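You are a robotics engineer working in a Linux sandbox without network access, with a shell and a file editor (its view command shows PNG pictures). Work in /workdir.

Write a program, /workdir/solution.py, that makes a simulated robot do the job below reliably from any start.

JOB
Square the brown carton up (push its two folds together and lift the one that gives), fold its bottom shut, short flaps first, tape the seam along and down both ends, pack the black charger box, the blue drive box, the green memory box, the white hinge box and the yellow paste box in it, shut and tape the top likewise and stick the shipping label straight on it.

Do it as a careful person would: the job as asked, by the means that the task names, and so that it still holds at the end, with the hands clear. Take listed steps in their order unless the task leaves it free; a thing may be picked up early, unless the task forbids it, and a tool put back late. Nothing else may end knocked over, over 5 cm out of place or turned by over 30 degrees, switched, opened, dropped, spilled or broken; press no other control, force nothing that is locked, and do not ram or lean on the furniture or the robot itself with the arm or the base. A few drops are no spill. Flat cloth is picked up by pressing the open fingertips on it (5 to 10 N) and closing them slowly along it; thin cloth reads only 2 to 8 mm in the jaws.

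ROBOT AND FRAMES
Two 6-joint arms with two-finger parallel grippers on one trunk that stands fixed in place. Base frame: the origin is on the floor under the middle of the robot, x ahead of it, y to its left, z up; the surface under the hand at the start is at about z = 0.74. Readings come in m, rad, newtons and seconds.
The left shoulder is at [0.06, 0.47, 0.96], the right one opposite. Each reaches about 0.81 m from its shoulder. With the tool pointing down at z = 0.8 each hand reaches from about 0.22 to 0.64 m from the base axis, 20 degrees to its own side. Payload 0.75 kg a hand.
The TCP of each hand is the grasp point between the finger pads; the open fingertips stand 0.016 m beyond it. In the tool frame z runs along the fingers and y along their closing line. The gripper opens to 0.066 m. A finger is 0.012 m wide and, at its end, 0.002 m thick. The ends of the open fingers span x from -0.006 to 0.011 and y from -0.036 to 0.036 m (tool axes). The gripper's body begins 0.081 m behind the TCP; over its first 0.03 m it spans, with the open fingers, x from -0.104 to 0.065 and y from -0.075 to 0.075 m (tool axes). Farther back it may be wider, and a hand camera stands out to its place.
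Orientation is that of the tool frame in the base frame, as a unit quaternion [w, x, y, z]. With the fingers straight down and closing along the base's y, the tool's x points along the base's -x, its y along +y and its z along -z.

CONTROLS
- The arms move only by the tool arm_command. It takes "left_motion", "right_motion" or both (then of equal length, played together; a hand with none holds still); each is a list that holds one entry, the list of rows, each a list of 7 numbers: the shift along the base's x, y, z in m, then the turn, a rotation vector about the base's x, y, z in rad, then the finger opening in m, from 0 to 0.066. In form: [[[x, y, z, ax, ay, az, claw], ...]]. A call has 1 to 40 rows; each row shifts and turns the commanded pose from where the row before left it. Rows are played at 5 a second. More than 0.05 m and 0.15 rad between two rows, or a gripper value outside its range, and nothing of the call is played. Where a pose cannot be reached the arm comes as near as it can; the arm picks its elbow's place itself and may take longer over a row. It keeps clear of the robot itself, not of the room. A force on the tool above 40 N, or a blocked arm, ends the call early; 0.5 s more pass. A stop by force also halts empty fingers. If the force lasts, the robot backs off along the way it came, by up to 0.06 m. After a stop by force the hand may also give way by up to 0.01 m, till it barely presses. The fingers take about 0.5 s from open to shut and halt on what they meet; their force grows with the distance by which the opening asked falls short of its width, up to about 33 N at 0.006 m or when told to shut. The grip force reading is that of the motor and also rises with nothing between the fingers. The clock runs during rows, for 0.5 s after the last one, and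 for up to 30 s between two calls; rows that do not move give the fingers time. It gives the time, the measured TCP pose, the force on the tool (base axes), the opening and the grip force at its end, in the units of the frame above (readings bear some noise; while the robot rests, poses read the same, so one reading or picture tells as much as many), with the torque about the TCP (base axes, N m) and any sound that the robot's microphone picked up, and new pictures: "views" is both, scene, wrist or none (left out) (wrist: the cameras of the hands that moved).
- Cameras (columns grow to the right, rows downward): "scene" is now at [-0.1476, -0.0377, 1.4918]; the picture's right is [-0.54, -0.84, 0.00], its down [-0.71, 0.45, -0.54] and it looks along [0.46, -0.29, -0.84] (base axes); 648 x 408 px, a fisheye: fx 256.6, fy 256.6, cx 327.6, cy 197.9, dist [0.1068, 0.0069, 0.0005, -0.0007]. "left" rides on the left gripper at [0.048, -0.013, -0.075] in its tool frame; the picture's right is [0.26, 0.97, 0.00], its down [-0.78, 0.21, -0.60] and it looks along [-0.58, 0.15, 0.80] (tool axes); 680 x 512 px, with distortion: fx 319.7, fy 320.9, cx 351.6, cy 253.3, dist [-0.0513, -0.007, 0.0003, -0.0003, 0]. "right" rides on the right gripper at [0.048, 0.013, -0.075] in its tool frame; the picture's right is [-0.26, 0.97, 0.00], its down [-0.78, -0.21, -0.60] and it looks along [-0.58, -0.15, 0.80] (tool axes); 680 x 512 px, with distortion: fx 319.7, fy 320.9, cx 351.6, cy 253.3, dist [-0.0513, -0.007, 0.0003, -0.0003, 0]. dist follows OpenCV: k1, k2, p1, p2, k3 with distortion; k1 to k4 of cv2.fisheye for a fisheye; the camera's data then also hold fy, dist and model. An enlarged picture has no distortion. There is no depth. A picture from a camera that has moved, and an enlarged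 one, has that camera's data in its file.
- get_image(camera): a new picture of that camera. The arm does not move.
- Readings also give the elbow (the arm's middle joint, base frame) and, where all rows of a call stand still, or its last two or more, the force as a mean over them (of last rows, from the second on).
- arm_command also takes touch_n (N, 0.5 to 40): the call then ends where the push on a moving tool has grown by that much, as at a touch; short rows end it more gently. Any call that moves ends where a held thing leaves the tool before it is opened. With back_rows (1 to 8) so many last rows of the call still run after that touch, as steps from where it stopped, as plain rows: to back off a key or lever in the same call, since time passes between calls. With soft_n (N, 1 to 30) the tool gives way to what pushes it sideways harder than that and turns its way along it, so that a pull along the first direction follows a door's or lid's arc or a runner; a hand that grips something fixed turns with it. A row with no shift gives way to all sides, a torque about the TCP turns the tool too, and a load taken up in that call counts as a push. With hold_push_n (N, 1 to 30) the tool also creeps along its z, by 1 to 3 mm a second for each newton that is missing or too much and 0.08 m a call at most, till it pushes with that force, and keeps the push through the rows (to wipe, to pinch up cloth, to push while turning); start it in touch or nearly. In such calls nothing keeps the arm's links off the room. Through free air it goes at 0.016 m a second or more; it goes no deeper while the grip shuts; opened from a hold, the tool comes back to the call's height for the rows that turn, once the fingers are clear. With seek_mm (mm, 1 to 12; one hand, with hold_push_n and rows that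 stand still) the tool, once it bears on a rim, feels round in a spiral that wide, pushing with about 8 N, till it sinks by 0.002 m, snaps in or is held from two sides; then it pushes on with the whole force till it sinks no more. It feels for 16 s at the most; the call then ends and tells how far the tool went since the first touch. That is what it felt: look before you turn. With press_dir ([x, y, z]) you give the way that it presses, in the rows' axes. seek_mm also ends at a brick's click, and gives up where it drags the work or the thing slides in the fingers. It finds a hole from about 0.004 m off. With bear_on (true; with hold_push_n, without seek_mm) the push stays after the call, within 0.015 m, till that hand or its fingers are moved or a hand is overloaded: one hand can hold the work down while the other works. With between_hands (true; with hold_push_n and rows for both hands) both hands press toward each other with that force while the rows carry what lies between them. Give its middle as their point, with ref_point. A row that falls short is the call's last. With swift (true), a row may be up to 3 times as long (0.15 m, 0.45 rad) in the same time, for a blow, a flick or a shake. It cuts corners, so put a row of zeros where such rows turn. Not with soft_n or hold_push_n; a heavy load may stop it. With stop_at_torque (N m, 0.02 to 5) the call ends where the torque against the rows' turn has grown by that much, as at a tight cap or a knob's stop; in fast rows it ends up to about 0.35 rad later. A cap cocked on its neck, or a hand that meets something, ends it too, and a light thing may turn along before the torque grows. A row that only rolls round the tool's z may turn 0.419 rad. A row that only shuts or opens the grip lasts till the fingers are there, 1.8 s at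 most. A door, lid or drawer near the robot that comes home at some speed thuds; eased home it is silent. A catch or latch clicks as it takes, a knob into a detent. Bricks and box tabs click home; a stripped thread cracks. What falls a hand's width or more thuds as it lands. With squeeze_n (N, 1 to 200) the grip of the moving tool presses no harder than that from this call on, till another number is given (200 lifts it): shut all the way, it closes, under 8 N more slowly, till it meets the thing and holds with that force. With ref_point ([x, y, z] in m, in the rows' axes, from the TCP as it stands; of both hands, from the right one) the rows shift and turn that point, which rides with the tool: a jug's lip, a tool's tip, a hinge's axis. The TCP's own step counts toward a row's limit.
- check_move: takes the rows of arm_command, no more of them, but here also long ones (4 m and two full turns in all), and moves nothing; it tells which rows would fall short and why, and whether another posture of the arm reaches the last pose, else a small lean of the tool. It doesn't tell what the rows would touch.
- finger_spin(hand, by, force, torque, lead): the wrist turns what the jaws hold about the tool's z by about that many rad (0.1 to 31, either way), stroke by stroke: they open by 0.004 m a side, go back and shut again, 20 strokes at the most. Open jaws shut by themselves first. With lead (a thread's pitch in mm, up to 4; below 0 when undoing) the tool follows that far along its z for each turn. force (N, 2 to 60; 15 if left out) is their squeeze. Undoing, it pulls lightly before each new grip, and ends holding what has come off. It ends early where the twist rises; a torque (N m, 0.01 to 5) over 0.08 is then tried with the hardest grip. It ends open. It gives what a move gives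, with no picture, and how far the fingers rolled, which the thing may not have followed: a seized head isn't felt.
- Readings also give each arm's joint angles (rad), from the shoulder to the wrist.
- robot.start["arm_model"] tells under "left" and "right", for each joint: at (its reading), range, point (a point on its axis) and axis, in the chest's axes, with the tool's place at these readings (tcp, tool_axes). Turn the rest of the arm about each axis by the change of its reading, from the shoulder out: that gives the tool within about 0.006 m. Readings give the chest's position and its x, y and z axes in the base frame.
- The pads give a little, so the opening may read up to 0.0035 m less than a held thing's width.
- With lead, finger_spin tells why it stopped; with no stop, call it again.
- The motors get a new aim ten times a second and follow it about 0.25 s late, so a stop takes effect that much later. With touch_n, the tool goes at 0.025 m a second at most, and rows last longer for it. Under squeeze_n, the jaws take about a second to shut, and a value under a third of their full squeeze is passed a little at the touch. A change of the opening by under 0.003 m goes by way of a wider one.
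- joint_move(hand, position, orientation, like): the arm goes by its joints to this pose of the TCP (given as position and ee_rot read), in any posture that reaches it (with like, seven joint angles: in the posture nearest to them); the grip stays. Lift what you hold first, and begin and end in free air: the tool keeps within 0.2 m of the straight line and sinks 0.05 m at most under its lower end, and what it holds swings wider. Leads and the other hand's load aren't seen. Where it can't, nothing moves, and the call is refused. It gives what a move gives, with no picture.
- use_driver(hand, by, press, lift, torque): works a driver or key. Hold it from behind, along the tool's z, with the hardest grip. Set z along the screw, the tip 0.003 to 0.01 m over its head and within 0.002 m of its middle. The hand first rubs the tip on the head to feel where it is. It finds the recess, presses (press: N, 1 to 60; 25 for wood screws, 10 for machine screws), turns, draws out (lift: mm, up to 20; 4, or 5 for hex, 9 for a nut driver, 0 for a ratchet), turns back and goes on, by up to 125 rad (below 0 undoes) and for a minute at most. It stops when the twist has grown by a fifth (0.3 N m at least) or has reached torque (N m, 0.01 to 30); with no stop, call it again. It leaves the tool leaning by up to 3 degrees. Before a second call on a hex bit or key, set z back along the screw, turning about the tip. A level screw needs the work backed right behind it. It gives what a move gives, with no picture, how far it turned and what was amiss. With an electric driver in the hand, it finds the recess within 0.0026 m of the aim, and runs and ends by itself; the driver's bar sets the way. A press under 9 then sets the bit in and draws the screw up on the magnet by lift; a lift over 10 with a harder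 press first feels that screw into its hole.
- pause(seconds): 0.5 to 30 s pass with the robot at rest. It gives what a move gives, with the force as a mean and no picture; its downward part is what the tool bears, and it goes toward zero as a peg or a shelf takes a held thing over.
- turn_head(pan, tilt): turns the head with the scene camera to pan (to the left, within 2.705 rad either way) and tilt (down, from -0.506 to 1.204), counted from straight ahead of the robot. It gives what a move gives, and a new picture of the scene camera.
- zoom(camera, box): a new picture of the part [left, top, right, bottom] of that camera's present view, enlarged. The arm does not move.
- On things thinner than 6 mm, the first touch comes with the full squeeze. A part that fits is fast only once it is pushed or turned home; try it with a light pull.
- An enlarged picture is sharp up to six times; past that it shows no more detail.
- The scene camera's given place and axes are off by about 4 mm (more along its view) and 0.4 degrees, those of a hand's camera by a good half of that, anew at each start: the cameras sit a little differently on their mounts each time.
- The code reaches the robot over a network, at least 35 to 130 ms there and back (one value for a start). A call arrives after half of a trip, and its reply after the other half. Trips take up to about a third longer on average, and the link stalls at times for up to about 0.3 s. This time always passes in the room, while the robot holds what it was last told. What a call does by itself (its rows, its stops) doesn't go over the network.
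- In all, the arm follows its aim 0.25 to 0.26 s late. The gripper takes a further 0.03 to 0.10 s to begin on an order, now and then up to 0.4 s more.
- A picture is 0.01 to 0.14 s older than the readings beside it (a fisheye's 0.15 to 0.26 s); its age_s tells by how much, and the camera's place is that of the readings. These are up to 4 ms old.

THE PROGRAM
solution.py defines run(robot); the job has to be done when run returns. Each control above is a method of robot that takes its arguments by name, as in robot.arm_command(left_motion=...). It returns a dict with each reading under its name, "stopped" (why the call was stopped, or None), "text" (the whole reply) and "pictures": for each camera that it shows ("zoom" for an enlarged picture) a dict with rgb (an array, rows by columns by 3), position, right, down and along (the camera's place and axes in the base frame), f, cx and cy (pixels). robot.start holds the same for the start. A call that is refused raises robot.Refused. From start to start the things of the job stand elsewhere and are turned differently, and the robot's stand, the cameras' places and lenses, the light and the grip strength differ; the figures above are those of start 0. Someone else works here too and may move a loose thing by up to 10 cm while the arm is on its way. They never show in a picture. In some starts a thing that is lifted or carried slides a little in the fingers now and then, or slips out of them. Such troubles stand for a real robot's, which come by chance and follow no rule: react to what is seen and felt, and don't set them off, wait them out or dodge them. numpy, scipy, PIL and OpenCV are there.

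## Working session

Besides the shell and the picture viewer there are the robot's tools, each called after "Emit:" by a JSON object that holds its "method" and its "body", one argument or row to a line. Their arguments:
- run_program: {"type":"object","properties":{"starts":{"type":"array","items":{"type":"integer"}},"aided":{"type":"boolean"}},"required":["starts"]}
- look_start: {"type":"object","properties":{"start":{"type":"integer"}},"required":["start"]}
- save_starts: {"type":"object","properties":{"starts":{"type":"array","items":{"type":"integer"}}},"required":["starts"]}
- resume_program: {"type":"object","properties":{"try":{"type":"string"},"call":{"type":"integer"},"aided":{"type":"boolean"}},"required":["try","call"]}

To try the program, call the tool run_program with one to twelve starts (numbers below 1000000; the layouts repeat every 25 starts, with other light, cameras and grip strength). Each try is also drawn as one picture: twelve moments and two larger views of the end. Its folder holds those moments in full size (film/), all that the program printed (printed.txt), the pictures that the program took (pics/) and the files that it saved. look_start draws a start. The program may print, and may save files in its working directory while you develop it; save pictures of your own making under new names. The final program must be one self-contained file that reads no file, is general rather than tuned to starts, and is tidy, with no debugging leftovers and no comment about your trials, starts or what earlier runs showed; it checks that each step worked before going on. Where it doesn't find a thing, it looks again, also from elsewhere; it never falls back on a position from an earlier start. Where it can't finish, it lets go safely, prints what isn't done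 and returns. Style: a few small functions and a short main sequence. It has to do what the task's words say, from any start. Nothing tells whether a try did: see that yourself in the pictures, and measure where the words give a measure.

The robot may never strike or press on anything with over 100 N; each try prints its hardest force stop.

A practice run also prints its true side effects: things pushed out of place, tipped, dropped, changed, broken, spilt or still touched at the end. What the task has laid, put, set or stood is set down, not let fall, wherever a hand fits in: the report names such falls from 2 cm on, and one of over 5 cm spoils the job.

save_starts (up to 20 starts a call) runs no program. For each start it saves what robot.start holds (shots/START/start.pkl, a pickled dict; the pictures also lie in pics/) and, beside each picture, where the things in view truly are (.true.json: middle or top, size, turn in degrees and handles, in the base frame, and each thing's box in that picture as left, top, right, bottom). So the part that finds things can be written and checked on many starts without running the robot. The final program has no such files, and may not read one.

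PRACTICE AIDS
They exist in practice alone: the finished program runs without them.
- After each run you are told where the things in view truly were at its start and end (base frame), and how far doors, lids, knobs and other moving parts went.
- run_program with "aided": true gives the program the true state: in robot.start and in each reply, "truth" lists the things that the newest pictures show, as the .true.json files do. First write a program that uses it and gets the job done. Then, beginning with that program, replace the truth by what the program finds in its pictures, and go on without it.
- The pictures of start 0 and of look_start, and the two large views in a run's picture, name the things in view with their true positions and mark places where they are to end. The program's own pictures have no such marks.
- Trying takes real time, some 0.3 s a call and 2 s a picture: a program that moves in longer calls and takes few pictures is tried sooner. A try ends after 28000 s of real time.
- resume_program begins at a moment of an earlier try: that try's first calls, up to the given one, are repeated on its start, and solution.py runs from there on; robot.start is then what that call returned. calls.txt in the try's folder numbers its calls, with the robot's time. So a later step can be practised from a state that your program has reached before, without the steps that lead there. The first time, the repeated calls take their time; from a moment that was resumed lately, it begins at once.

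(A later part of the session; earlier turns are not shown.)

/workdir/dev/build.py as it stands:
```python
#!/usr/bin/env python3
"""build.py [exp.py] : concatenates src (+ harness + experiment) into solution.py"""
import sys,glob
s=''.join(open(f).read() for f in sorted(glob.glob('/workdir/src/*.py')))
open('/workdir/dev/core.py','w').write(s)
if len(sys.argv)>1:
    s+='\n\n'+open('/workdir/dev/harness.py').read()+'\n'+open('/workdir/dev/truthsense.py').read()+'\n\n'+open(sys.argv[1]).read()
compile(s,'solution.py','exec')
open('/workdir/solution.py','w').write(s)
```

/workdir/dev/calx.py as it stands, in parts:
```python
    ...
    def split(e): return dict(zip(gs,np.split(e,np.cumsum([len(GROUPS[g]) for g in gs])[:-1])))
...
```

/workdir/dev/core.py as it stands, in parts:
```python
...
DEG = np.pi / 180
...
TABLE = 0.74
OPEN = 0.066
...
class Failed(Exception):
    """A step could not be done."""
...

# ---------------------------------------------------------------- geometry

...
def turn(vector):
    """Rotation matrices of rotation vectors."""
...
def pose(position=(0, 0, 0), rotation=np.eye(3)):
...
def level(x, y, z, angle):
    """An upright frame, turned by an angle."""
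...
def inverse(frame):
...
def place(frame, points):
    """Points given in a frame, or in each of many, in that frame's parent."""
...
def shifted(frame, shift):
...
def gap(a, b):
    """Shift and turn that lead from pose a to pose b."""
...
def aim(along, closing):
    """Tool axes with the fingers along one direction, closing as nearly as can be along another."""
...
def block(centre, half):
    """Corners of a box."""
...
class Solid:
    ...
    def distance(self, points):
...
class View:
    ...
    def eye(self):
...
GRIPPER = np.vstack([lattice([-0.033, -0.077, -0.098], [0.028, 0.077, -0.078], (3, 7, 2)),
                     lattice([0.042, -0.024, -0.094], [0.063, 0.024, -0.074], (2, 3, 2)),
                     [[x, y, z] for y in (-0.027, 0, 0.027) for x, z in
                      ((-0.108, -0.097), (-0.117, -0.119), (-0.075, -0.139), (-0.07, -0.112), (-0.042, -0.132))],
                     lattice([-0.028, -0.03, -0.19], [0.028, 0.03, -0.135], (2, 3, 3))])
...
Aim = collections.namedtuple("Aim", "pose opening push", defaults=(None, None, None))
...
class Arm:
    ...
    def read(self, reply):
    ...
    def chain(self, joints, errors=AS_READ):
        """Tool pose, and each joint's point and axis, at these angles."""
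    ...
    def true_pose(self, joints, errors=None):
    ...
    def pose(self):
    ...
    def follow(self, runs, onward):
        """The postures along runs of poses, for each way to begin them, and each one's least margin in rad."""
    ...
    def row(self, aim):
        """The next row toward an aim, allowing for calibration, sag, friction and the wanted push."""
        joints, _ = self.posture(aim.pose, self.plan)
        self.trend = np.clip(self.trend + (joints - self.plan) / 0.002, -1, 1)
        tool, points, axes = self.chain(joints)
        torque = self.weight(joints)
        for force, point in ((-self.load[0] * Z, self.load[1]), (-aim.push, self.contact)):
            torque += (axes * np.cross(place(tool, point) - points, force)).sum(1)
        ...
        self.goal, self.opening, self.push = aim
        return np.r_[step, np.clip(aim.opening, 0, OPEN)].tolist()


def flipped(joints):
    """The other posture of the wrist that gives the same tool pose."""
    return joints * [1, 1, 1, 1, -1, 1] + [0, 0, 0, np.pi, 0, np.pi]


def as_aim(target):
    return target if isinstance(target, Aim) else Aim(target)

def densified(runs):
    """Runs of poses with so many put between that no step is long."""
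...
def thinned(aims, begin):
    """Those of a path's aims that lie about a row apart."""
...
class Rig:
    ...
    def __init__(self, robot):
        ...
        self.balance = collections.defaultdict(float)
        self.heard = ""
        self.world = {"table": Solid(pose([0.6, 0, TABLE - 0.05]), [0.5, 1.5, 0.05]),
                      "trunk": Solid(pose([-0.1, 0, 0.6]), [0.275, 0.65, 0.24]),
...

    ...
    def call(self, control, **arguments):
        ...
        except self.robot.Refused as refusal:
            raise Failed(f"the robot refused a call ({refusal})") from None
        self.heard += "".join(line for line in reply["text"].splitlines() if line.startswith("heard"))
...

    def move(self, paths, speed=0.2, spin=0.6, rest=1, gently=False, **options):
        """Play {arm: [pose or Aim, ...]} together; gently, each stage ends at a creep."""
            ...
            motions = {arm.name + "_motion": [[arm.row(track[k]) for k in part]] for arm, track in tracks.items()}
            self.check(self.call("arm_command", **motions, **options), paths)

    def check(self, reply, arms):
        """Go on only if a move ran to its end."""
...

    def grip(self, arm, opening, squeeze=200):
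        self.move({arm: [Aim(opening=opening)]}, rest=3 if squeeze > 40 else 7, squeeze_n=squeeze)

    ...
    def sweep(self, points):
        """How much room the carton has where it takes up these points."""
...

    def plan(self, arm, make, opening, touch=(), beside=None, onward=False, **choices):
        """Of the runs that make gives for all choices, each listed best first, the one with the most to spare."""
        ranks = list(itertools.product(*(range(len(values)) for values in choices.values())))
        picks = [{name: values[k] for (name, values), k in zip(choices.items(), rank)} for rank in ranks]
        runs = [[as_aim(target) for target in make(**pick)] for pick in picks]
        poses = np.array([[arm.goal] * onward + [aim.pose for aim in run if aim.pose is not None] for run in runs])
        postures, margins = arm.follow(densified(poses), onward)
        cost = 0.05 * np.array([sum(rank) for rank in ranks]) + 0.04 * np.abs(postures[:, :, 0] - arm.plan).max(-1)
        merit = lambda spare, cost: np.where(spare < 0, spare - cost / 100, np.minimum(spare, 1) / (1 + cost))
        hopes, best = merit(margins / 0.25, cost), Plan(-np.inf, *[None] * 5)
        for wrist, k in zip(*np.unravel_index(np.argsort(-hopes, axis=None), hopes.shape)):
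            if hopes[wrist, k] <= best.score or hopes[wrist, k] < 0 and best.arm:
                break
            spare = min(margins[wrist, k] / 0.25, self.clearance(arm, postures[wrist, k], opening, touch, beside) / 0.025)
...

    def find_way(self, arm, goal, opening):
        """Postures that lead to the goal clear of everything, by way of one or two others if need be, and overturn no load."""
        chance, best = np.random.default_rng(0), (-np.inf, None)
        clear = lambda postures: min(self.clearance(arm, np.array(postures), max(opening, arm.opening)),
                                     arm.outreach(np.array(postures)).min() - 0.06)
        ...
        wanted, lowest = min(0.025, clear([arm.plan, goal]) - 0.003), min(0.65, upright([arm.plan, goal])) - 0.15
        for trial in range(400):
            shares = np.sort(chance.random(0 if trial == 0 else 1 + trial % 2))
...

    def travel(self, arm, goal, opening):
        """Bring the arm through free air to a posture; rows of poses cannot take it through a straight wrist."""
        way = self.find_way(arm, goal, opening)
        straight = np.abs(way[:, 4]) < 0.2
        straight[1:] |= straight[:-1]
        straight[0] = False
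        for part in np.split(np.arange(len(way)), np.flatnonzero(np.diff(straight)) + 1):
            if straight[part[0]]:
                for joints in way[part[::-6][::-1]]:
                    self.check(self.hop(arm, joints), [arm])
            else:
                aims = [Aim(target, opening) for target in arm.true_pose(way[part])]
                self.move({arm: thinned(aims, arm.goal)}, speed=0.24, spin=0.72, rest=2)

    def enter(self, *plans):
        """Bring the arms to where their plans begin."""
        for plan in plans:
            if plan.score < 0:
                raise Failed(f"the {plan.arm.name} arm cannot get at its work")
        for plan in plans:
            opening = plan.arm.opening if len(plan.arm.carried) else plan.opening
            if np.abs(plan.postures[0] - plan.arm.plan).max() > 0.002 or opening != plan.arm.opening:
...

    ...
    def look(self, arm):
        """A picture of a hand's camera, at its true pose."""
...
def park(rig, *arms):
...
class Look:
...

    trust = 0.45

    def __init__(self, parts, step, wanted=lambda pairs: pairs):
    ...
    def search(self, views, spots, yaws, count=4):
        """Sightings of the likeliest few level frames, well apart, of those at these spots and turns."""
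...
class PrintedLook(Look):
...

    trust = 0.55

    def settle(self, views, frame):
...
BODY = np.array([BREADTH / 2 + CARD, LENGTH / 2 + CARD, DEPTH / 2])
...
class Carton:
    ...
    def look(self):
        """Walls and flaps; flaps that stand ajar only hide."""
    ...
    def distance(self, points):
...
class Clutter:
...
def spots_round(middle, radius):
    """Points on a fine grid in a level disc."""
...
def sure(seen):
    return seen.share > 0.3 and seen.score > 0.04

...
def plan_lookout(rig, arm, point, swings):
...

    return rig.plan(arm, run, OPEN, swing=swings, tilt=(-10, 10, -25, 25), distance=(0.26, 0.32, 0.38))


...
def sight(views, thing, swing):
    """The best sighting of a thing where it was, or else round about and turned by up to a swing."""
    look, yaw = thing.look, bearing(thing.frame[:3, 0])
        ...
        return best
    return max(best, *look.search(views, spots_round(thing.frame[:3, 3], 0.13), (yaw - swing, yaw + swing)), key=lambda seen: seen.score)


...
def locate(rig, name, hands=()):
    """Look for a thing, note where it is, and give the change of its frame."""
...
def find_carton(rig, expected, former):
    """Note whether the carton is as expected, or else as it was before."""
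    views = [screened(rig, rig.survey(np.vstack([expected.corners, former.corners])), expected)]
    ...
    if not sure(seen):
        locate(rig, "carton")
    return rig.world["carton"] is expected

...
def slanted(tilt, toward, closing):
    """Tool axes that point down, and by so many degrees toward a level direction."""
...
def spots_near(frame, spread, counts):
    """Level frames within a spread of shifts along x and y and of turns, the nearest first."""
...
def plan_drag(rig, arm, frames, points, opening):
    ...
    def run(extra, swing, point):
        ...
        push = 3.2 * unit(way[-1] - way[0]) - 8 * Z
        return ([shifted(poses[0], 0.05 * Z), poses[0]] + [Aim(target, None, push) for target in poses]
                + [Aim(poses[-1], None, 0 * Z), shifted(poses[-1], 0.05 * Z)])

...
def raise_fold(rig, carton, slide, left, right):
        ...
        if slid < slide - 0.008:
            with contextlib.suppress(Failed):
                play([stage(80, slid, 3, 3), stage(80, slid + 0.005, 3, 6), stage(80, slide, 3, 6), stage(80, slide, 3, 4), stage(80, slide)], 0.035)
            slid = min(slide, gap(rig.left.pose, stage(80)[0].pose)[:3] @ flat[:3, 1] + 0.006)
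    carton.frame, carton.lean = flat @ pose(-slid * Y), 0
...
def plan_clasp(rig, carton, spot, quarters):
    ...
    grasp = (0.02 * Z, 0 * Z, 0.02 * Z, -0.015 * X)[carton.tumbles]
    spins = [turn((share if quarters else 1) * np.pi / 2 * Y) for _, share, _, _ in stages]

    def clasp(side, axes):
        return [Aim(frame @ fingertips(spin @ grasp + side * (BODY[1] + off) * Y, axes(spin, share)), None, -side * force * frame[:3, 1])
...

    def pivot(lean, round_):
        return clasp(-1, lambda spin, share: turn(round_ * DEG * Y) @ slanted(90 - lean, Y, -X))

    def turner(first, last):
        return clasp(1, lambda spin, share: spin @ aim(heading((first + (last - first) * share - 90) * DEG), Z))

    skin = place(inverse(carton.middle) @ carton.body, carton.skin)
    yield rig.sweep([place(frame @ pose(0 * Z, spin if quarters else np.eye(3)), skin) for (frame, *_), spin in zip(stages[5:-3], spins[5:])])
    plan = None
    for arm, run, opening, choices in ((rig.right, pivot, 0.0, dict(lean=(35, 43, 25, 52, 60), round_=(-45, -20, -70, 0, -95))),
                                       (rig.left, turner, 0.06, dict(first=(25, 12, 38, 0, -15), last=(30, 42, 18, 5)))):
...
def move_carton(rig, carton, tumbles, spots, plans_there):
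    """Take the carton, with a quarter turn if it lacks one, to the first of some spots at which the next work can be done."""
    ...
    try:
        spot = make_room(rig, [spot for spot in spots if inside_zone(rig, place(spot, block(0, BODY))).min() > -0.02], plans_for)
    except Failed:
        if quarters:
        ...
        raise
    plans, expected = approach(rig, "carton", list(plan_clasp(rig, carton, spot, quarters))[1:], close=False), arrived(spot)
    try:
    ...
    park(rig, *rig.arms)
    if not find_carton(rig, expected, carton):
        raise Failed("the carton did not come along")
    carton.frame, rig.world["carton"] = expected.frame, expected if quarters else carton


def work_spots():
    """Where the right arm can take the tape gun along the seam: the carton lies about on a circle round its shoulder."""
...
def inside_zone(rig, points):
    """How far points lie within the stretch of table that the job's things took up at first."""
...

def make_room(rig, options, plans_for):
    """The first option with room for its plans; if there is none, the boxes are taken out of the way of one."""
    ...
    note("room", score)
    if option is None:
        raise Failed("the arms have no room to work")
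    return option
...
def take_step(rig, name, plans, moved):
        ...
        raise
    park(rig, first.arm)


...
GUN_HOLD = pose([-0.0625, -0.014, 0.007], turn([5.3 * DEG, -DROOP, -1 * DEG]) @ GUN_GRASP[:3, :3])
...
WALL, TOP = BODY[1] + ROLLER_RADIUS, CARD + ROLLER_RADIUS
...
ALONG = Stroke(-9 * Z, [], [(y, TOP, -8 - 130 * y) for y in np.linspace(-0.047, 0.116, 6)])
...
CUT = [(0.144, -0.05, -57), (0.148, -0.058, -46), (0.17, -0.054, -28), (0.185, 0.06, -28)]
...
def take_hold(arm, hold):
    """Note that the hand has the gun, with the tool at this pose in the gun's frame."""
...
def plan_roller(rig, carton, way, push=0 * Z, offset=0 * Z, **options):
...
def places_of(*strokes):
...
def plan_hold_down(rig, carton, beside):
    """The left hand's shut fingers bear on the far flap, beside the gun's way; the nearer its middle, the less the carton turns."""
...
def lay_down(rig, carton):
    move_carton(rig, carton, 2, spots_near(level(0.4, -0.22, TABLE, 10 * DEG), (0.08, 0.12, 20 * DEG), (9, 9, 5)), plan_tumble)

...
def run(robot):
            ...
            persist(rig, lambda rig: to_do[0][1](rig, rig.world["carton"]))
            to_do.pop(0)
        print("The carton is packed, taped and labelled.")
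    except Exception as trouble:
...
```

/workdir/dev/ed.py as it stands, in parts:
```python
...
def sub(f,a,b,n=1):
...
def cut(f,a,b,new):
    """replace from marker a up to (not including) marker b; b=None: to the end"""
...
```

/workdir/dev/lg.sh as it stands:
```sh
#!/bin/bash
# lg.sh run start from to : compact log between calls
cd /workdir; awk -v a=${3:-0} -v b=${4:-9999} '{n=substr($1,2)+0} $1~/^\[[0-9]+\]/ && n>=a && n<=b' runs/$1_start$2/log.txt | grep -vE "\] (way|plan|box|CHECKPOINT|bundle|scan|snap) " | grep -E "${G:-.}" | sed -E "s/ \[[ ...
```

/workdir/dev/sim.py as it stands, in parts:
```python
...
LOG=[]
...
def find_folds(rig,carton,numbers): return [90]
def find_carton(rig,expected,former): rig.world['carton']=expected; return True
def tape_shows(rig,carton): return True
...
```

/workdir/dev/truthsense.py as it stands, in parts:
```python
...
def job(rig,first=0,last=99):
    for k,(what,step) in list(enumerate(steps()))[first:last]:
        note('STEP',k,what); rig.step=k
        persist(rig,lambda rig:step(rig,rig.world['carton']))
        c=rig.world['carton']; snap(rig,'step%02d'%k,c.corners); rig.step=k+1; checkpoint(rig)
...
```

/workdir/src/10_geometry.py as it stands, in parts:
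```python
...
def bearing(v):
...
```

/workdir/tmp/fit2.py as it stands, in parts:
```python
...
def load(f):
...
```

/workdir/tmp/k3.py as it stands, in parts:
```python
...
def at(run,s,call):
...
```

```bash
cd /workdir && cp -r src tmp/src_074 && cat > tmp/e1.py <<'E'
import sys; sys.path.insert(0,'/workdir/dev')
from ed import *
# spurned plans, optional runs, a posture to keep near
sub('20','''        self.heard = ""
''','''        self.heard, self.chance = "", np.random.default_rng(0)
        self.entered, self.spurned = [], []
''')
cut('20','    def plan(self, arm, make','        merit = lambda','''    def plan(self, arm, make, opening, touch=(), beside=None, onward=False, then=None, **choices):
        """Of the runs that make gives for all choices, each listed best first, the one with the most to spare.

        Runs count less that begin like a spurned one, or from which the wrist must flip over for the plan that comes then."""
        picks = [{name: values[k] for (name, values), k in zip(choices.items(), rank)} | {"": sum(rank)}
                 for rank in itertools.product(*(range(len(values)) for values in choices.values()))]
XX
''')
cut('20','        picks = [{name','XX\n','''        ranks = list(itertools.product(*(range(len(values)) for values in choices.values())))
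        picks = [{name: values[k] for (name, values), k in zip(choices.items(), rank)} for rank in ranks]
        runs = [[as_aim(target) for target in make(**pick)] for pick in picks]
        ranks, picks, runs = zip(*(each for each in zip(ranks, picks, runs) if each[2]))
        poses = np.array([[arm.goal] * onward + [aim.pose for aim in run if aim.pose is not None] for run in runs])
        postures, margins = arm.follow(densified(poses), onward)
        first = postures[:, :, 0]
        cost = 0.05 * np.array([sum(rank) for rank in ranks]) + 0.04 * np.abs(first - arm.plan).max(-1)
        cost += sum(np.abs(first - plan.postures[0]).max(-1) < 0.12 for plan in self.spurned if plan.arm is arm)
        cost += first[..., 4] * then.postures[0, 4] < 0 if then else 0
''')
sub('20','XX\n','')
sub('20','''    def find_way(self, arm, goal, opening):
        """Postures that lead to the goal clear of everything, by way of one or two others if need be, and overturn no load."""
        chance, best = np.random.default_rng(0), (-np.inf, None)
''','''    def spurn(self):
        """Note that the plans last entered have not worked."""
        self.spurned += self.entered

    def find_way(self, arm, goal, opening, direct=True):
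        """Postures that lead to the goal clear of everything, by way of one or two others if need be, and overturn no load."""
        chance, best = self.chance, (-np.inf, None)
''')
sub('20','for trial in range(400):','for trial in range(0 if direct else 30, 400):')
cut('20','    def travel(self','    def enter(self','''    def travel(self, arm, goal, opening):
        """Bring the arm through free air to a posture, by another way if the robot will not take the first."""
        for direct in (True, False, False):
            with contextlib.suppress(Refused):
                return self.take_way(arm, self.find_way(arm, goal, opening, direct), opening)
        raise Failed(f"the {arm.name} arm is refused every way")

    def take_way(self, arm, way, opening):
        """Rows of poses cannot take the arm through a straight wrist."""
        straight = np.abs(way[:, 4]) < 0.2
        straight[1:] |= straight[:-1]
        straight[0] = False
        for part in np.split(np.arange(len(way)), np.flatnonzero(np.diff(straight)) + 1):
            if straight[part[0]]:
                for joints in way[part[::-6][::-1]]:
                    self.carry_out([arm], "joint_move", **arm.hop(joints))
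            else:
                aims = [Aim(target, opening) for target in arm.true_pose(way[part])]
                self.move({arm: thinned(aims, arm.goal)}, speed=0.24, spin=0.72, rest=2)

''')
sub('20','''        """Bring the arms to where their plans begin."""
''','''        """Bring the arms to where their plans begin."""
        self.entered = plans
''')
cut('20','            self.check(self.call("arm_command"','    def grip(self','''            self.carry_out(paths, "arm_command", **motions, **options)

    def carry_out(self, arms, control, **arguments):
        """Make a move, and go on only if it has run to its end."""
        try:
            reply = self.call(control, **arguments)
            reason = reply["stopped"] or "out of reach" * ("out of reach" in reply["text"])
            if reason:
                raise (Slipped if "left the tool" in reason else Failed)(f"a move was cut short ({reason})")
        except Failed as trouble:
            for arm in arms:
                self.sync(arm)
            if not isinstance(trouble, Slipped):
                self.spurn()
            raise

    def sync(self, arm):
        """Tell the arm to stay where it is."""
        self.call("joint_move", **arm.hop(arm.joints))

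''')
sub('20','raise Failed(f"the robot refused','raise Refused(f"the robot refused')
sub('20','''        return np.r_[step, np.clip(aim.opening, 0, OPEN)].tolist()
''','''        return np.r_[step, np.clip(aim.opening, 0, OPEN)].tolist()

    def hop(self, joints):
        """The order that sends the arm to a posture by its joints; the robot's commanded pose is then the one kept here."""
        self.command, self.plan, self.trend = self.chain(joints)[0], joints, np.zeros(6)
        self.row(Aim(self.true_pose(joints), self.opening, np.zeros(3)))
        x, y, z, w = Rotation.from_matrix(self.command[:3, :3]).as_quat()
        return dict(hand=self.name, position=self.command[:3, 3].tolist(), orientation=[w, x, y, z],
                    like=np.insert(joints, 2, 0).tolist())
''')
sub('10','''# ---------------------------------------------------------------- geometry''','''class Refused(Failed):
    """The robot has refused a call."""


# ---------------------------------------------------------------- geometry''')
# prior on where a thing was
sub('50','''    """The best sighting of a thing where it was, or else round about and turned by up to a swing."""''','''    """The best sighting of a thing where it was, or else round about and turned by up to a swing; the nearer the likelier."""''')
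sub('50','''    return max(best, *look.search(views, spots_round(thing.frame[:3, 3], 0.13), (yaw - swing, yaw + swing)), key=lambda seen: seen.score)''',
'''    return max(best, *look.search(views, spots_round(thing.frame[:3, 3], 0.13), (yaw - swing, yaw + swing)),
               key=lambda seen: seen.score / (1 + look.inertia * np.linalg.norm(gap(thing.frame, seen.frame)[:2])))''')
sub('35','    trust = 0.45\n','    trust, inertia = 0.45, 5\n')
sub('35','    trust = 0.55\n','    trust, inertia = 0.55, 1\n')
sub('50','seen.score > 0.04','seen.score > 0.03')
sub('70','''        locate(rig, "carton")
        if stroke is not''','''        with contextlib.suppress(Failed):
            locate(rig, "carton")
        if stroke is not''')
# drags bear down before they pull
sub('60','''        return ([shifted(poses[0], 0.05 * Z), poses[0]] + [Aim(target, None, push) for target in poses]
                + [Aim(poses[-1], None, 0 * Z), shifted(poses[-1], 0.05 * Z)])''','''        return ([shifted(poses[0], 0.05 * Z), poses[0], shifted(poses[0], 0.004 * Z), Aim(poses[0], None, push * Z)]
                + [Aim(target, None, push) for target in poses] + [Aim(poses[-1], None, 0 * Z), shifted(poses[-1], 0.05 * Z)])''')
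sub('65','''        raise
    park(rig, first.arm)''','''        raise
    if np.linalg.norm(moved.middle - box.middle) < 0.008:
        rig.spurned += plans
    park(rig, first.arm)''')
# the pivot's gripper keeps off the turning carton
sub('60','''    def pivot(lean, round_):
        return clasp(-1, lambda spin, share: turn(round_ * DEG * Y) @ slanted(90 - lean, Y, -X))
''','''    def pivot(lean, round_):
        run = clasp(-1, lambda spin, share: turn(round_ * DEG * Y) @ slanted(90 - lean, Y, -X))
        room = min(carton.distance(place(inverse(move) @ aim.pose, GRIPPER)).min() for move, aim in zip(moves, run))
        return run if lean < 45 or room > 0.025 else []
''')
sub('60','''    spins = [turn((share if quarters else 1) * np.pi / 2 * Y) for _, share, _, _ in stages]
''','''    spins = [turn((share if quarters else 1) * np.pi / 2 * Y) for _, share, _, _ in stages]
    moves = [frame @ pose(0 * Z, spin if quarters else np.eye(3)) @ inverse(begin) for (frame, *_), spin in zip(stages, spins)]
''')
cut('60','    skin = place(inverse(carton.middle)','    plan = None\n    for arm, run','''    yield rig.sweep([place(move @ carton.body, carton.skin) for move in moves[5:-3]])
''')
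cut('60','    try:\n        spot = make_room(rig, [spot for','    plans, expected = approach','''    spots = [spot for spot in spots if inside_zone(rig, place(spot, block(0, BODY))).min() > -0.02]
    try:
        spot = make_room(rig, spots, plans_for, 0.04 * quarters)
    except Failed:
        if not quarters:
            raise
        with contextlib.suppress(Failed):
            move_carton(rig, carton, carton.tumbles, tumbling_spots() + work_spots(), plan_tumble)
        spot = make_room(rig, spots, plans_for)
''')
sub('60','''    if not find_carton(rig, expected, carton):
        raise Failed("the carton did not come along")
    carton.frame, rig.world["carton"] = expected.frame, expected if quarters else carton
''','''    found = find_carton(rig, expected, carton)
    if not quarters:
        carton.frame, rig.world["carton"] = found.frame, carton
    if found.tumbles != tumbles or not quarters and np.linalg.norm(gap(spot, found.frame)[:2]) > 0.04:
        rig.spurned += plans
        raise Failed("the carton did not come along")


def tumbling_spots():
    return spots_near(level(0.4, -0.22, TABLE, 10 * DEG), (0.08, 0.12, 20 * DEG), (9, 9, 5))
''')
sub('50','''    """Note whether the carton is as expected, or else as it was before."""''','''    """The carton where it is, shaped as expected or else as before."""''')
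sub('50','''    return rig.world["carton"] is expected''','''    return rig.world["carton"]''')
sub('90','spots_near(level(0.4, -0.22, TABLE, 10 * DEG), (0.08, 0.12, 20 * DEG), (9, 9, 5))','tumbling_spots()')
sub('65','def make_room(rig, options, plans_for):','def make_room(rig, options, plans_for, least=0.0):')
sub('65','    if option is None:\n','    if score <= least:\n')
sub('90','''            to_do.pop(0)
''','''            to_do, rig.spurned = to_do[1:], []
''')
sub('dev/harness.py',"rig.step=k\n","rig.step=k; rig.spurned=[]; rig.entered=[]; rig.chance=getattr(rig,'chance',None) or np.random.default_rng(0)\n") if "rig.step=k\n" in open('dev/harness.py').read() else sub('dev/truthsense.py',"rig.step=k\n","rig.step=k; rig.spurned=[]; rig.entered=[]; rig.chance=getattr(rig,'chance',None) or np.random.default_rng(0)\n")
sub('dev/sim.py',"rig.world['carton']=expected; return True","rig.world['carton']=expected; return expected")
sub('tmp/k3.py',"    return rig\n","    rig.spurned=[]; rig.entered=[]; rig.chance=np.random.default_rng(0)\n    return rig\n")
E
python3 tmp/e1.py && python3 dev/build.py && python3 dev/lint.py dev/core.py; grep -n "\.hop(\|\.check(\|\.sync(" src/*.py; sed -n 95,138p src/30_calibrate.py
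```

```text
unused local begin in Solid.hides
unused local ends in Solid.hides
unused local step in Solid.edges
unused local k in Solid.edges
unused local self in Disc.edges
unused local step in Disc.edges
unused local change in displaced
unused local rest in Rig.move
unused local track in Rig.move
unused local part in Rig.move
unused local points in Rig.room
unused local ignore in Rig.room
unused local radius in Rig.clearance
unused local tree in Rig.clearance
undefined note in Rig.plan
unused local spread in Rig.find_way
undefined note in Rig.find_way
unused local opening in Rig.take_way
unused local part in Rig.play
unused local self in Rig.panorama
unused local k in find_tracks.genexpr
unused local rig in camera_poses
unused local left in camera_poses
unused local right in camera_poses
unused local head in camera_poses
unused local joints in error_prior
undefined note in adjust_bundle
unused local step in Look.__init__
unused local wanted in Look.__init__
unused local width in Look.judge
unused local table in white_balance
unused local arm in white_balance
unused local self in Carton.hinges
undefined note in scan_for
undefined note in sight_box
undefined witness in locate
undefined witness in find_carton
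undefined witness in find_lean
unused local share in find_folds
undefined note in find_folds
undefined angles in find_folds
undefined witness in find_hold
unused local frame in spots_near
unused local extra in plan_drag.run
unused local swing in plan_drag.run
unused local across in plan_flat_slide
unused local grasp in plan_squaring.left_run
unused local grasp in plan_squaring.right_run
unused local hands in choose_squaring
unused local depth in feel_surface
undefined note in raise_fold.play
unused local above in plan_clasp
unused local ease in plan_clasp
unused local side in plan_clasp.clasp
unused local axes in plan_clasp.clasp
unused local spin in plan_clasp.pivot.lambda
unused local share in plan_clasp.pivot.lambda
undefined snap in fold_short_flaps
undefined snap in fold_long_flaps
unused local near_end in drags
unused local behind in drags
undefined note in move_aside
undefined note in make_room
unused local rig in step_in_a_squeeze.room_left
undefined snap in take_step
unused local twist in plan_gun_grasp.lambda
unused local twist in plan_gun_return.run
unused local aside in plan_gun_return.run
undefined probe in roll
undefined note in land
undefined note in bare_places
undefined keep in tape_seam
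undefined pack_view in tape_seam
unused local grasp in plan_peel.run
unused local axes in plan_rub.run
undefined note in find_label
undefined note in hover_label
undefined snap in hover_label
undefined note in persist
unused ['optimize', 'run']
src/20_robot.py:309:                self.sync(arm)
src/20_robot.py:316:        self.call("joint_move", **arm.hop(arm.joints))
src/20_robot.py:420:                    self.carry_out([arm], "joint_move", **arm.hop(joints))
src/30_calibrate.py:122:        rig.sync(arm)
src/90_main.py:25:        rig.sync(arm)
            pull = np.array([[gap(a, b) / 0.01 for a, b in zip(cameras, camera_poses(rig, views, (errors + step) * spread))]
                             for step in 0.01 * np.eye(len(spread))]).transpose(1, 2, 0)
        offset, axes = marks[mark] - cameras[owner, :3, 3], cameras[owner, :3, :3]
        local = np.einsum("nij,ni->nj", axes, offset)
        miss = (local[:, :2] / local[:, 2:] - slopes) * focal
        weight = 1 / np.sqrt(1 + (miss ** 2).sum(1, keepdims=True) / tolerance ** 2)
        lens = np.concatenate([np.tile(np.eye(2), (len(mark), 1, 1)), -(local[:, :2] / local[:, 2:])[:, :, None]], 2)
        by_mark = lens @ axes.transpose(0, 2, 1) * (weight * focal / local[:, 2:])[:, :, None]
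        by_error = np.concatenate([-by_mark, np.cross(by_mark, offset[:, None])], 2) @ pull[owner]
        both = np.concatenate([by_mark, by_error, (miss * weight)[:, :, None]], 2)
        sums = np.zeros((len(marks), 3, both.shape[2]))
        np.add.at(sums, mark, by_mark.transpose(0, 2, 1) @ both)
        solved = np.linalg.solve(sums[:, :, :3] + 10 * np.eye(3), sums[:, :, 3:])
        flat = both[:, :, 3:].reshape(2 * len(mark), -1)
        system = flat.T @ flat - np.einsum("nij,nik->jk", sums[:, :, 3:], solved)
        step = -np.linalg.solve(system[:-1, :-1] + prior, system[:-1, -1] + prior @ errors)
        errors += step
        marks -= solved[:, :, -1] + solved[:, :, :-1] @ step
    fits = np.linalg.norm(miss, axis=1) < 1.5
    note("bundle", len(marks), np.bincount(owner[fits], minlength=len(views)), np.median(np.linalg.norm(miss, axis=1)), errors)
    return errors * spread, fits.mean()


def calibrate(rig):
    """Learn how far the arms and the head truly stand from their readings."""
    rig.move({arm: [shifted(arm.goal, max(0, 1.0 - arm.goal[2, 3]) * Z)] for arm in rig.arms})
    for arm in rig.arms:
        rig.sync(arm)
    views = []
    for left, right in zip(LOOKOUTS[::-1], LOOKOUTS):
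        rig.move({rig.left: joint_path(rig.left, left), rig.right: joint_path(rig.right, right)},
                 speed=0.24, spin=0.7, rest=3)
        views += [rig.look(arm) for arm in rig.arms]
    rig.move({arm: joint_path(arm, PARKED) for arm in rig.arms}, speed=0.24, spin=0.7)
    rig.turn_head(-0.1, 0.85)
    views += [rig.survey(block([x, y, 0.8], [0.1, 0.15, 0.06])) for x, y in
              ((0.7, -0.25), (0.7, 0.05), (0.65, 0.4), (0.45, 0.3), (0.48, 0.05))]
    errors, share = adjust_bundle(rig, views)
    if share < 0.6:
        raise Failed("the cameras' pictures do not agree")
    rig.left.errors, rig.right.errors, rig.head_errors = np.split(errors, [len(ARM_ERRORS), 2 * len(ARM_ERRORS)])
    for arm in rig.arms:
        arm.goal = arm.true_pose(arm.plan)
    white_balance(rig, views)
```

```bash
cd /workdir && G="ROLL|held|TROUBLE|no rip|orange" W=150 dev/lg.sh 074 90 130 232 | cut -c1-130; G="ROLL|held|TROUBLE|no rip|orange" W=150 dev/lg.sh 074 90 318 342 | cut -c1-130
```

```text
[135] SEE held h .09 .31 moved -2 -2 -3 1.0 err -4 -2 2 .5
[137] ROLL want [4. -158. -34.] got [1. -158. -36.] w19.6 T-.18 
[138] ROLL want [4. -141. -38.] got [1. -143. -40.] w19.6 T-.15 
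[141] ROLL want [4. -138. -38.] got [1. -139. -40.] w19.6 T-.16 
[142] ROLL want [6. -128. -31.] got [4. -127. -31.] w20.1 T-.92 rip
[143] ROLL want [6. -127. 4.] got [5. -126. 2.] w20.3 T-1.00 rip
[144] ROLL want [3. -106. 30.] got [2. -106. 27.] w19.5 T.03 
[145] ROLL want [3. -106. 23.] got [3. -108. 21.] w19.6 T.10 
[148] SEE held h .11 .34 moved 2 -12 -2 4.1 err -3 1 3 1.5
[149] ROLL want [3. -106. 20.] got [4. -107. 20.] w19.6 T.02 
[150] ROLL want [1. -113. 14.] got [1. -115. 13.] w19.0 T.31 rip
[151] ROLL want [2. -76. 14.] got [1. -80. 13.] w19.0 T.37 rip
[152] ROLL want [3. -71. 21.] got [2. -73. 19.] w19.0 T.01 
[156] ROLL want [3. -48. 23.] got [2. -49. 22.] w19.0 T.01 
[159] SEE held h .12 .35 moved -13 18 2 7.4 err -0 -1 1 1.7
[160] ROLL want [3. -49. 20.] got [2. -48. 18.] w19.0 T.08 
[161] ROLL want [2. -51. 16.] got [4. -49. 16.] w19.0 T.57 
[162] ROLL want [2. -52. 16.] got [4. -49. 16.] w19.1 T.45 
[163] ROLL want [2. -52. 16.] got [4. -49. 16.] w19.1 T.39 
[164] ROLL want [2. -53. 16.] got [4. -49. 16.] w19.1 T.39 
[165] ROLL want [3. -49. 23.] got [2. -49. 20.] w19.1 T.10 
[166] ROLL want [10. -49. 23.] got [10. -50. 23.] w19.0 T.08 
[169] SEE held h .13 .36 moved -2 1 2 1.0 err -2 -3 1 1.0
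[170] ROLL want [10. -49. 20.] got [9. -48. 21.] w19.0 T.11 
[171] ROLL want [9. -51. 16.] got [9. -49. 17.] w19.0 T.47 
[172] ROLL want [9. -52. 16.] got [10. -51. 17.] w19.0 T.56 
[173] ROLL want [9. -52. 16.] got [11. -51. 17.] w19.0 T.45 
[174] ROLL want [9. -53. 16.] got [11. -51. 17.] w19.0 T.62 
[175] ROLL want [10. -49. 23.] got [8. -47. 25.] w19.0 T.09 
[176] ROLL want [-4. -49. 23.] got [-6. -49. 21.] w19.0 T.09 
[179] SEE held h .15 .39 moved 1 1 -1 .6 err -0 1 1 3.0
[180] ROLL want [-4. -49. 20.] got [-4. -52. 20.] w19.0 T.09 
[181] ROLL want [-5. -51. 16.] got [-6. -54. 17.] w19.0 T.32 
[182] ROLL want [-5. -52. 16.] got [-4. -54. 17.] w19.0 T.41 
[183] ROLL want [-5. -52. 16.] got [-4. -54. 17.] w19.0 T.26 
[184] ROLL want [-5. -53. 16.] got [-4. -54. 17.] w19.0 T.37 
[185] ROLL want [-4. -49. 23.] got [-3. -47. 24.] w19.0 T.10 
[185] no rip at (np.float64(-.047), .016300000000000002, np.float64(-1.8899999999999997))
[186] ROLL want [2. -18. 16.] got [2. -25. 17.] w19.0 T.00 rip
[187] ROLL want [3. 17. 16.] got [2. 10. 16.] w18.8 T-.10 rip
[188] ROLL want [3. 51. 16.] got [3. 45. 15.] w18.7 T-.22 rip
[189] ROLL want [4. 86. 15.] got [2. 80. 13.] w18.7 T-.26 rip, rip
[190] ROLL want [4. 120. 12.] got [1. 117. 10.] w19.3 T-.29 rip
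[191] ROLL want [2. 141. 17.] got [. 140. 15.] w18.8 T.47 
[192] ROLL want [2. 139. -8.] got [-1. 139. -10.] w18.9 T.49 
[195] SEE held h .14 .40 moved 8 1 2 1.7 err -0 -2 4 1.2
[196] ROLL want [2. 136. -8.] got [1. 136. -7.] w18.9 T.51 
[197] ROLL want [. 127. -1.] got [1. 125. -1.] w20.7 T1.05 rip
[198] ROLL want [. 124. -37.] got [-1. 118. -36.] w22.3 T.90 
[199] ROLL want [2. 140. -45.] got [1. 138. -44.] w19.0 T.32 
[202] SEE held h .12 .37 moved -30 -5 3 7.2 err -5 2 8 11.7
[203] ROLL want [2. 136. -45.] got [-. 143. -49.] w19.0 T.75 
[204] ROLL want [. 126. -37.] got [1. 126. -36.] w23.2 T1.16 
[205] ROLL want [-. 125. -35.] got [1. 123. -35.] w23.6 T1.19 
[206] ROLL want [-. 122. -33.] got [1. 116. -35.] w25.6 T1.23 
[207] ROLL want [-1. 115. -32.] got [1. 111. -33.] w26.9 T1.52 
[208] ROLL want [2. 139. -45.] got [2. 139. -45.] w20.9 T.33 
[209] ROLL want [9. 139. -45.] got [8. 138. -46.] w20.9 T.43 
[212] SEE held h .09 .31 moved -17 -3 -11 8.0 err -5 -0 11 8.4
[225] TROUBLE the tape gun has turned in the fingers
[318] ROLL want [9. 135. -44.] got [6. 142. -47.] w19.3 T.66 
[319] ROLL want [8. 125. -35.] got [8. 129. -37.] w22.6 T1.24 
[320] ROLL want [7. 124. -33.] got [7. 124. -34.] w23.9 T1.27 
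[321] ROLL want [7. 123. -31.] got [8. 120. -32.] w25.4 T1.34 
[322] ROLL want [7. 119. -30.] got [9. 104. -29.] w26.2 T1.04 
[323] ROLL want [9. 139. -44.] got [10. 139. -44.] w20.2 T.35 
[324] ROLL want [-5. 139. -44.] got [-4. 139. -45.] w20.2 T.35 
[327] SEE held h .11 .34 moved -9 -5 -7 3.2 err -4 2 6 8.2
[340] TROUBLE the tape gun has turned in the fingers
```

```bash
cd /workdir && G=. W=200 dev/lg.sh 074 90 191 207 | cut -c1-170 | sed 's/lean .0 {.*//' ; cat > tmp/q1.py <<'E'
import glob,re,sys
for f in sorted(glob.glob('/workdir/runs/%s_*/log.txt'%sys.argv[1])):
    out=[]; step=0; L=''
    for l in open(f):
        m=re.search(r'STEP (\d+)',l)
        if m: step=int(m[1])
        if ' L p[' in l and ' R p[' in l: L=re.search(r'L p\[[^]]*\] e\[([^]]*)\]',l)[1].split()
        m=re.search(r'ROLL want \[(.*?)\] got \[(.*?)\] w(\S+) T(\S+)(.*)',l)
        if m:
            w=list(map(float,m[1].split())); g=list(map(float,m[2].split()))
            if w[1]>100 and w[2]<5 and float(m[4])>.7 and w[1]<134: out.append('%d:%.0f,%.0f w%s T%.1f%s'%(step,g[1],g[2],m[3][:2],float(m[4]),'*' if 'rip' in m[5] else ''))
    print(f[14:26],' | '.join(out[:9]))
E
python3 tmp/q1.py '07[34]'
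```

```text
[191] t391 L p[.415 -.121 .948] e[0 -1 2] F[1 0 22] w.2 R p[.262 .04 1.087] e[1 -1 -2] F[0 -8 -5] w18.8 
[191] ROLL want [2. 141. 17.] got [. 140. 15.] w18.8 T.47 
[192] t392 L p[.415 -.121 .948] e[0 -1 2] F[0 0 23] w.2 R p[.257 .047 1.05 ] e[-1 -1 -3] F[0 0 -2] w18.9 
[192] ROLL want [2. 139. -8.] got [-1. 139. -10.] w18.9 T.49 
[194] SEE carton lh .10 .43 moved 1 -1 0 .1 err -0 1 0 .1 
[195] SEE held h .14 .40 moved 8 1 2 1.7 err -0 -2 4 1.2
[196] t397 L p[.415 -.121 .948] e[0 -1 2] F[0 0 23] w.2 R p[.256 .043 1.054] e[-1 -1 1] F[-1 2 -6] w18.9 
[196] ROLL want [2. 136. -8.] got [1. 136. -7.] w18.9 T.51 
[197] t398 L p[.414 -.121 .948] e[0 -1 2] F[4 -6 24] w.2 R p[.263 .039 1.054] e[3 -2 1] F[-3 12 -4] w20.7 heard: rip
[197] ROLL want [. 127. -1.] got [1. 125. -1.] w20.7 T1.05 rip
[198] t400 L p[.414 -.12 .948] e[-1 0 2] F[6 -5 24] w.2 R p[.265 .035 1.016] e[4 -4 0] F[-3 4 -2] w22.3 
[198] ROLL want [. 124. -37.] got [-1. 118. -36.] w22.3 T.90 
[199] t401 L p[.413 -.12 .948] e[-1 -1 2] F[-5 6 21] w.2 R p[.257 .046 1.016] e[1 -1 1] F[1 -8 -5] w19.0 
[199] ROLL want [2. 140. -45.] got [1. 138. -44.] w19.0 T.32 
[201] SEE carton lh .11 .43 moved 0 0 0 .0 err -0 1 0 .1 
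[202] SEE held h .12 .37 moved -30 -5 3 7.2 err -5 2 8 11.7
[203] t407 L p[.413 -.121 .948] e[-1 -1 2] F[-4 4 21] w.2 R p[.26 .044 1.012] e[-4 3 -1] F[-2 10 -5] w19.0 
[203] ROLL want [2. 136. -45.] got [-. 143. -49.] w19.0 T.75 
[204] t408 L p[.414 -.121 .948] e[-1 -1 2] F[1 -2 22] w.2 R p[.269 .037 1.015] e[2 0 2] F[-3 10 -6] w23.2 
[204] ROLL want [. 126. -37.] got [1. 126. -36.] w23.2 T1.16 
[205] t409 L p[.414 -.121 .948] e[-1 -1 2] F[2 -1 24] w.2 R p[.27 .035 1.015] e[3 -2 2] F[-4 11 -6] w23.6 
[205] ROLL want [-. 125. -35.] got [1. 123. -35.] w23.6 T1.19 
[206] t410 L p[.414 -.121 .948] e[-1 -1 2] F[4 -4 24] w.2 R p[.275 .032 1.013] e[7 -3 0] F[-2 11 -6] w25.6 
[206] ROLL want [-. 122. -33.] got [1. 116. -35.] w25.6 T1.23 
[207] t411 L p[.414 -.121 .948] e[0 -1 2] F[4 -4 26] w.2 R p[.276 .028 1.013] e[6 -3 0] F[-4 13 -5] w26.9 
[207] ROLL want [-1. 115. -32.] got [1. 111. -33.] w26.9 T1.52 
073_start51/ 4:130,-1 w19 T1.2* | 4:125,-32 w20 T1.1 | 4:135,-34 w20 T1.3* | 17:124,-2 w22 T1.1* | 17:118,-36 w22 T0.9*
073_start56/ 4:127,-2 w19 T1.1* | 4:126,-34 w19 T1.1* | 17:121,-1 w18 T1.1* | 17:119,-34 w19 T1.1*
073_start58/ 
073_start59/ 4:129,-1 w20 T1.2* | 4:119,-34 w19 T1.0*
073_start61/ 4:130,-2 w19 T1.3* | 4:116,-33 w19 T0.7* | 17:125,-2 w19 T1.1* | 17:124,-34 w19 T1.1*
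073_start63/ 4:129,-2 w19 T1.2* | 4:120,-33 w19 T0.9* | 17:130,1 w19 T1.1* | 17:129,-33 w19 T1.3*
073_start64/ 
073_start66/ 4:127,-1 w19 T1.0* | 4:125,-34 w20 T0.9 | 4:129,-33 w21 T1.1* | 17:127,0 w19 T0.9* | 17:122,-33 w20 T0.9 | 17:131,-33 w21 T1.1*
073_start69/ 4:128,-3 w18 T1.4* | 4:128,-35 w18 T1.3* | 17:124,-1 w19 T1.1* | 17:123,-30 w19 T1.1*
073_start71/ 4:125,-1 w19 T1.2* | 4:124,-33 w19 T1.1* | 17:125,-1 w19 T1.1* | 17:124,-33 w19 T1.0*
073_start72/ 4:127,-3 w20 T1.0* | 4:127,-36 w20 T1.1*
073_start73/ 4:130,-2 w19 T1.1* | 4:125,-35 w20 T1.1* | 17:129,-2 w19 T1.2* | 17:123,-33 w20 T1.0*
074_start75/ 4:119,-1 w19 T0.8* | 4:121,-39 w19 T0.9* | 17:126,-4 w19 T1.2* | 17:125,-38 w19 T1.1*
074_start76/ 4:127,-1 w18 T1.2* | 4:125,-37 w19 T1.1* | 17:123,-3 w19 T1.1* | 17:122,-39 w19 T1.2*
074_start77/ 4:131,-3 w18 T1.5* | 4:116,-38 w18 T1.0* | 17:129,-3 w18 T1.3* | 17:125,-39 w19 T0.9*
074_start79/ 4:126,-3 w19 T1.3* | 4:125,-37 w19 T1.0*
074_start80/ 4:128,-3 w20 T0.9* | 4:118,-37 w20 T0.9* | 17:128,-3 w20 T1.0* | 17:123,-38 w20 T0.9 | 17:130,-37 w20 T1.1*
074_start82/ 4:116,-40 w21 T0.9*
074_start83/ 4:131,-3 w19 T1.3* | 4:129,-37 w19 T1.0 | 4:135,-39 w20 T1.5 | 4:132,-37 w20 T1.5 | 4:129,-35 w21 T1.6 | 4:126,-32 w22 T1.6 | 4:134,-39 w19 T1.5*
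074_start84/ 4:125,-5 w19 T1.2* | 4:124,-40 w19 T1.2* | 17:123,-4 w18 T1.1* | 17:121,-38 w19 T1.1*
074_start89/ 4:125,-4 w20 T1.0* | 4:122,-41 w21 T0.9 | 4:117,-39 w21 T0.9* | 17:126,-2 w20 T1.0* | 17:120,-40 w21 T1.0 | 17:132,-38 w22 T1.2* | 17:125,-5 w21 T1.1* | 17:117,-40 w23 T0.8*
074_start90/ 4:125,-1 w20 T1.1* | 4:118,-36 w22 T0.9 | 4:126,-36 w23 T1.2 | 4:123,-35 w23 T1.2 | 4:116,-35 w25 T1.2 | 4:111,-33 w26 T1.5 | 4:125,-4 w21 T1.1* | 4:123,-38 w21 T0.9 | 4:130,-39 w22 T1.2
074_start97/ 4:123,-3 w19 T0.9* | 4:121,-39 w19 T1.1* | 17:120,-3 w20 T0.7 | 17:117,-2 w20 T1.1* | 17:114,-38 w20 T1.3 | 17:134,-39 w20 T1.5*
074_start99/ 4:125,-4 w19 T1.1* | 4:123,-40 w19 T1.1* | 17:120,-3 w19 T0.9 | 17:119,-1 w19 T1.3 | 17:111,0 w19 T1.2 | 17:108,3 w20 T1.3 | 17:131,-3 w19 T1.5* | 17:130,-36 w19 T1.2*
```

```bash
cd /workdir && cat > tmp/k7.py <<'E'
import sys; sys.path.insert(0,'/workdir/tmp')
from k3 import *
import sim,re; sim.WHY=True
for s in (75,76,77,79,80,82,83,84,89,90,97,99):
  for step in (4,17):
    m=re.search(r'\[(\d+)\] STEP %d '%step,open(f'/workdir/runs/074_start{s}/log.txt').read())
    if not m: continue
    rig=at('074',s,int(m[1])); c=rig.world['carton']; take_hold(rig.right,GUN_HOLD); out=[]
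    for lean in (-60,-66,-72,-78,-84):
        LOG.clear()
        way=places_of(ALONG)+[(0.118, TOP + 0.005, -26), (0.13, TOP + 0.005, -44), (0.145, 0.012, lean+4),(WALL,-.013,lean),(WALL,-.05,lean)]+CUT
        p=plan_roller(rig,c,way,-5.5*Y); w=LOG[-1][-1]; h=plan_hold_down(rig,c,p)
        out.append('%.2f %s h%.2f'%(p.score,w[:10],h.score))
    print(s,step,c.frame[:2,3],round(bearing(c.frame[:3,0])/DEG),' | '.join(out))
E
python3 tmp/k7.py
```

```text
75 4 [ 0.4  -0.22] 33 0.97 reach@96% h0.21 | 0.97 q2@69% h0.21 | 0.97 q2@67% h0.21 | 0.76 q2@68% h0.21 | 0.39 q2@66% h0.21
75 17 [ 0.408 -0.213] 31 0.96 body/trunk h0.35 | 0.19 body/trunk h0.35 | -0.67 body/trunk h0.35 | -0.85 body/trunk h0.35 | -1.29 q2@66% h0.35
76 4 [ 0.38  -0.217] 33 0.97 reach@96% h0.50 | 0.97 q2@69% h0.50 | 0.97 q2@67% h0.50 | 0.76 q2@68% h0.50 | 0.39 q2@66% h0.50
76 17 [ 0.408 -0.214] 31 0.96 q2@68% h0.26 | 0.26 body/trunk h0.26 | -0.64 body/trunk h0.26 | -0.73 body/trunk h0.26 | -1.33 q2@66% h0.26
77 4 [ 0.4   -0.221] 33 0.97 reach@96% h0.22 | 0.97 q2@69% h0.22 | 0.97 q2@67% h0.22 | 0.86 q2@68% h0.22 | 0.49 q2@66% h0.22
77 17 [ 0.4   -0.217] 30 0.96 body/trunk h0.29 | 0.21 body/trunk h0.29 | -0.65 body/trunk h0.29 | -0.84 body/trunk h0.29 | -1.31 q2@66% h0.29
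79 4 [ 0.422 -0.219] 34 0.97 reach@96% h0.65 | 0.97 q2@69% h0.65 | 0.97 q2@67% h0.65 | 0.84 q2@68% h0.65 | 0.47 q2@66% h0.65
80 4 [ 0.4   -0.216] 33 0.97 reach@96% h0.46 | 0.97 q2@69% h0.46 | 0.97 q2@67% h0.46 | 0.74 q2@68% h0.46 | 0.36 q2@66% h0.46
80 17 [ 0.396 -0.217] 29 0.96 q2@68% h0.33 | 0.20 body/trunk h0.33 | -0.66 body/trunk h0.33 | -0.89 body/trunk h0.33 | -1.33 q2@66% h0.33
82 4 [ 0.402 -0.218] 32 0.97 reach@96% h0.65 | 0.97 q2@69% h0.65 | 0.97 q2@67% h0.65 | 0.69 q2@68% h0.65 | 0.31 q2@66% h0.65
83 4 [ 0.359 -0.218] 32 0.97 reach@96% h0.50 | 0.97 q2@69% h0.50 | 0.97 q2@67% h0.50 | 0.72 q2@68% h0.50 | 0.33 q2@66% h0.50
83 17 [ 0.405 -0.241] 31 0.96 body/trunk h0.46 | 0.23 body/trunk h0.46 | -0.63 body/trunk h0.46 | -0.86 body/trunk h0.46 | -1.19 link/trunk h0.46
84 4 [ 0.403 -0.218] 33 0.97 reach@96% h0.50 | 0.97 q2@69% h0.50 | 0.97 q2@67% h0.50 | 0.78 q2@68% h0.50 | 0.41 q2@66% h0.50
84 17 [ 0.407 -0.214] 32 0.96 body/trunk h0.50 | 0.17 body/trunk h0.50 | -0.69 body/trunk h0.50 | -1.08 body/trunk h0.50 | -1.29 link/trunk h0.50
89 4 [ 0.444 -0.185] 34 0.37 reach@96% h0.32 | 0.37 reach@96% h0.32 | 0.19 reach@59% h0.32 | -0.08 reach@61% h0.32 | -0.30 reach@59% h0.32
89 17 [ 0.396 -0.162] 31 -0.13 reach@60% h0.49 | -0.89 reach@62% h0.49 | -1.64 reach@67% h0.49 | -2.40 reach@68% h0.49 | -3.10 reach@66% h0.49
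90 4 [ 0.399 -0.222] 33 0.97 reach@96% h0.35 | 0.97 q2@69% h0.35 | 0.97 q2@67% h0.35 | 0.80 q2@68% h0.35 | 0.43 q2@66% h0.35
97 4 [ 0.403 -0.22 ] 33 0.97 reach@96% h0.25 | 0.97 q2@69% h0.25 | 0.97 q2@67% h0.25 | 0.81 q2@68% h0.25 | 0.44 q2@66% h0.25
97 17 [ 0.404 -0.217] 30 0.96 q2@68% h0.25 | 0.26 body/trunk h0.25 | -0.66 body/trunk h0.25 | -0.71 body/trunk h0.25 | -1.36 q2@66% h0.25
99 4 [ 0.404 -0.218] 33 0.97 reach@96% h0.65 | 0.97 q2@69% h0.65 | 0.97 q2@67% h0.65 | 0.78 q2@68% h0.65 | 0.40 q2@66% h0.65
99 17 [ 0.408 -0.218] 30 0.96 q2@68% h0.53 | 0.38 body/trunk h0.53 | -0.50 body/trunk h0.53 | -0.52 body/trunk h0.53 | -1.32 q2@66% h0.53
```

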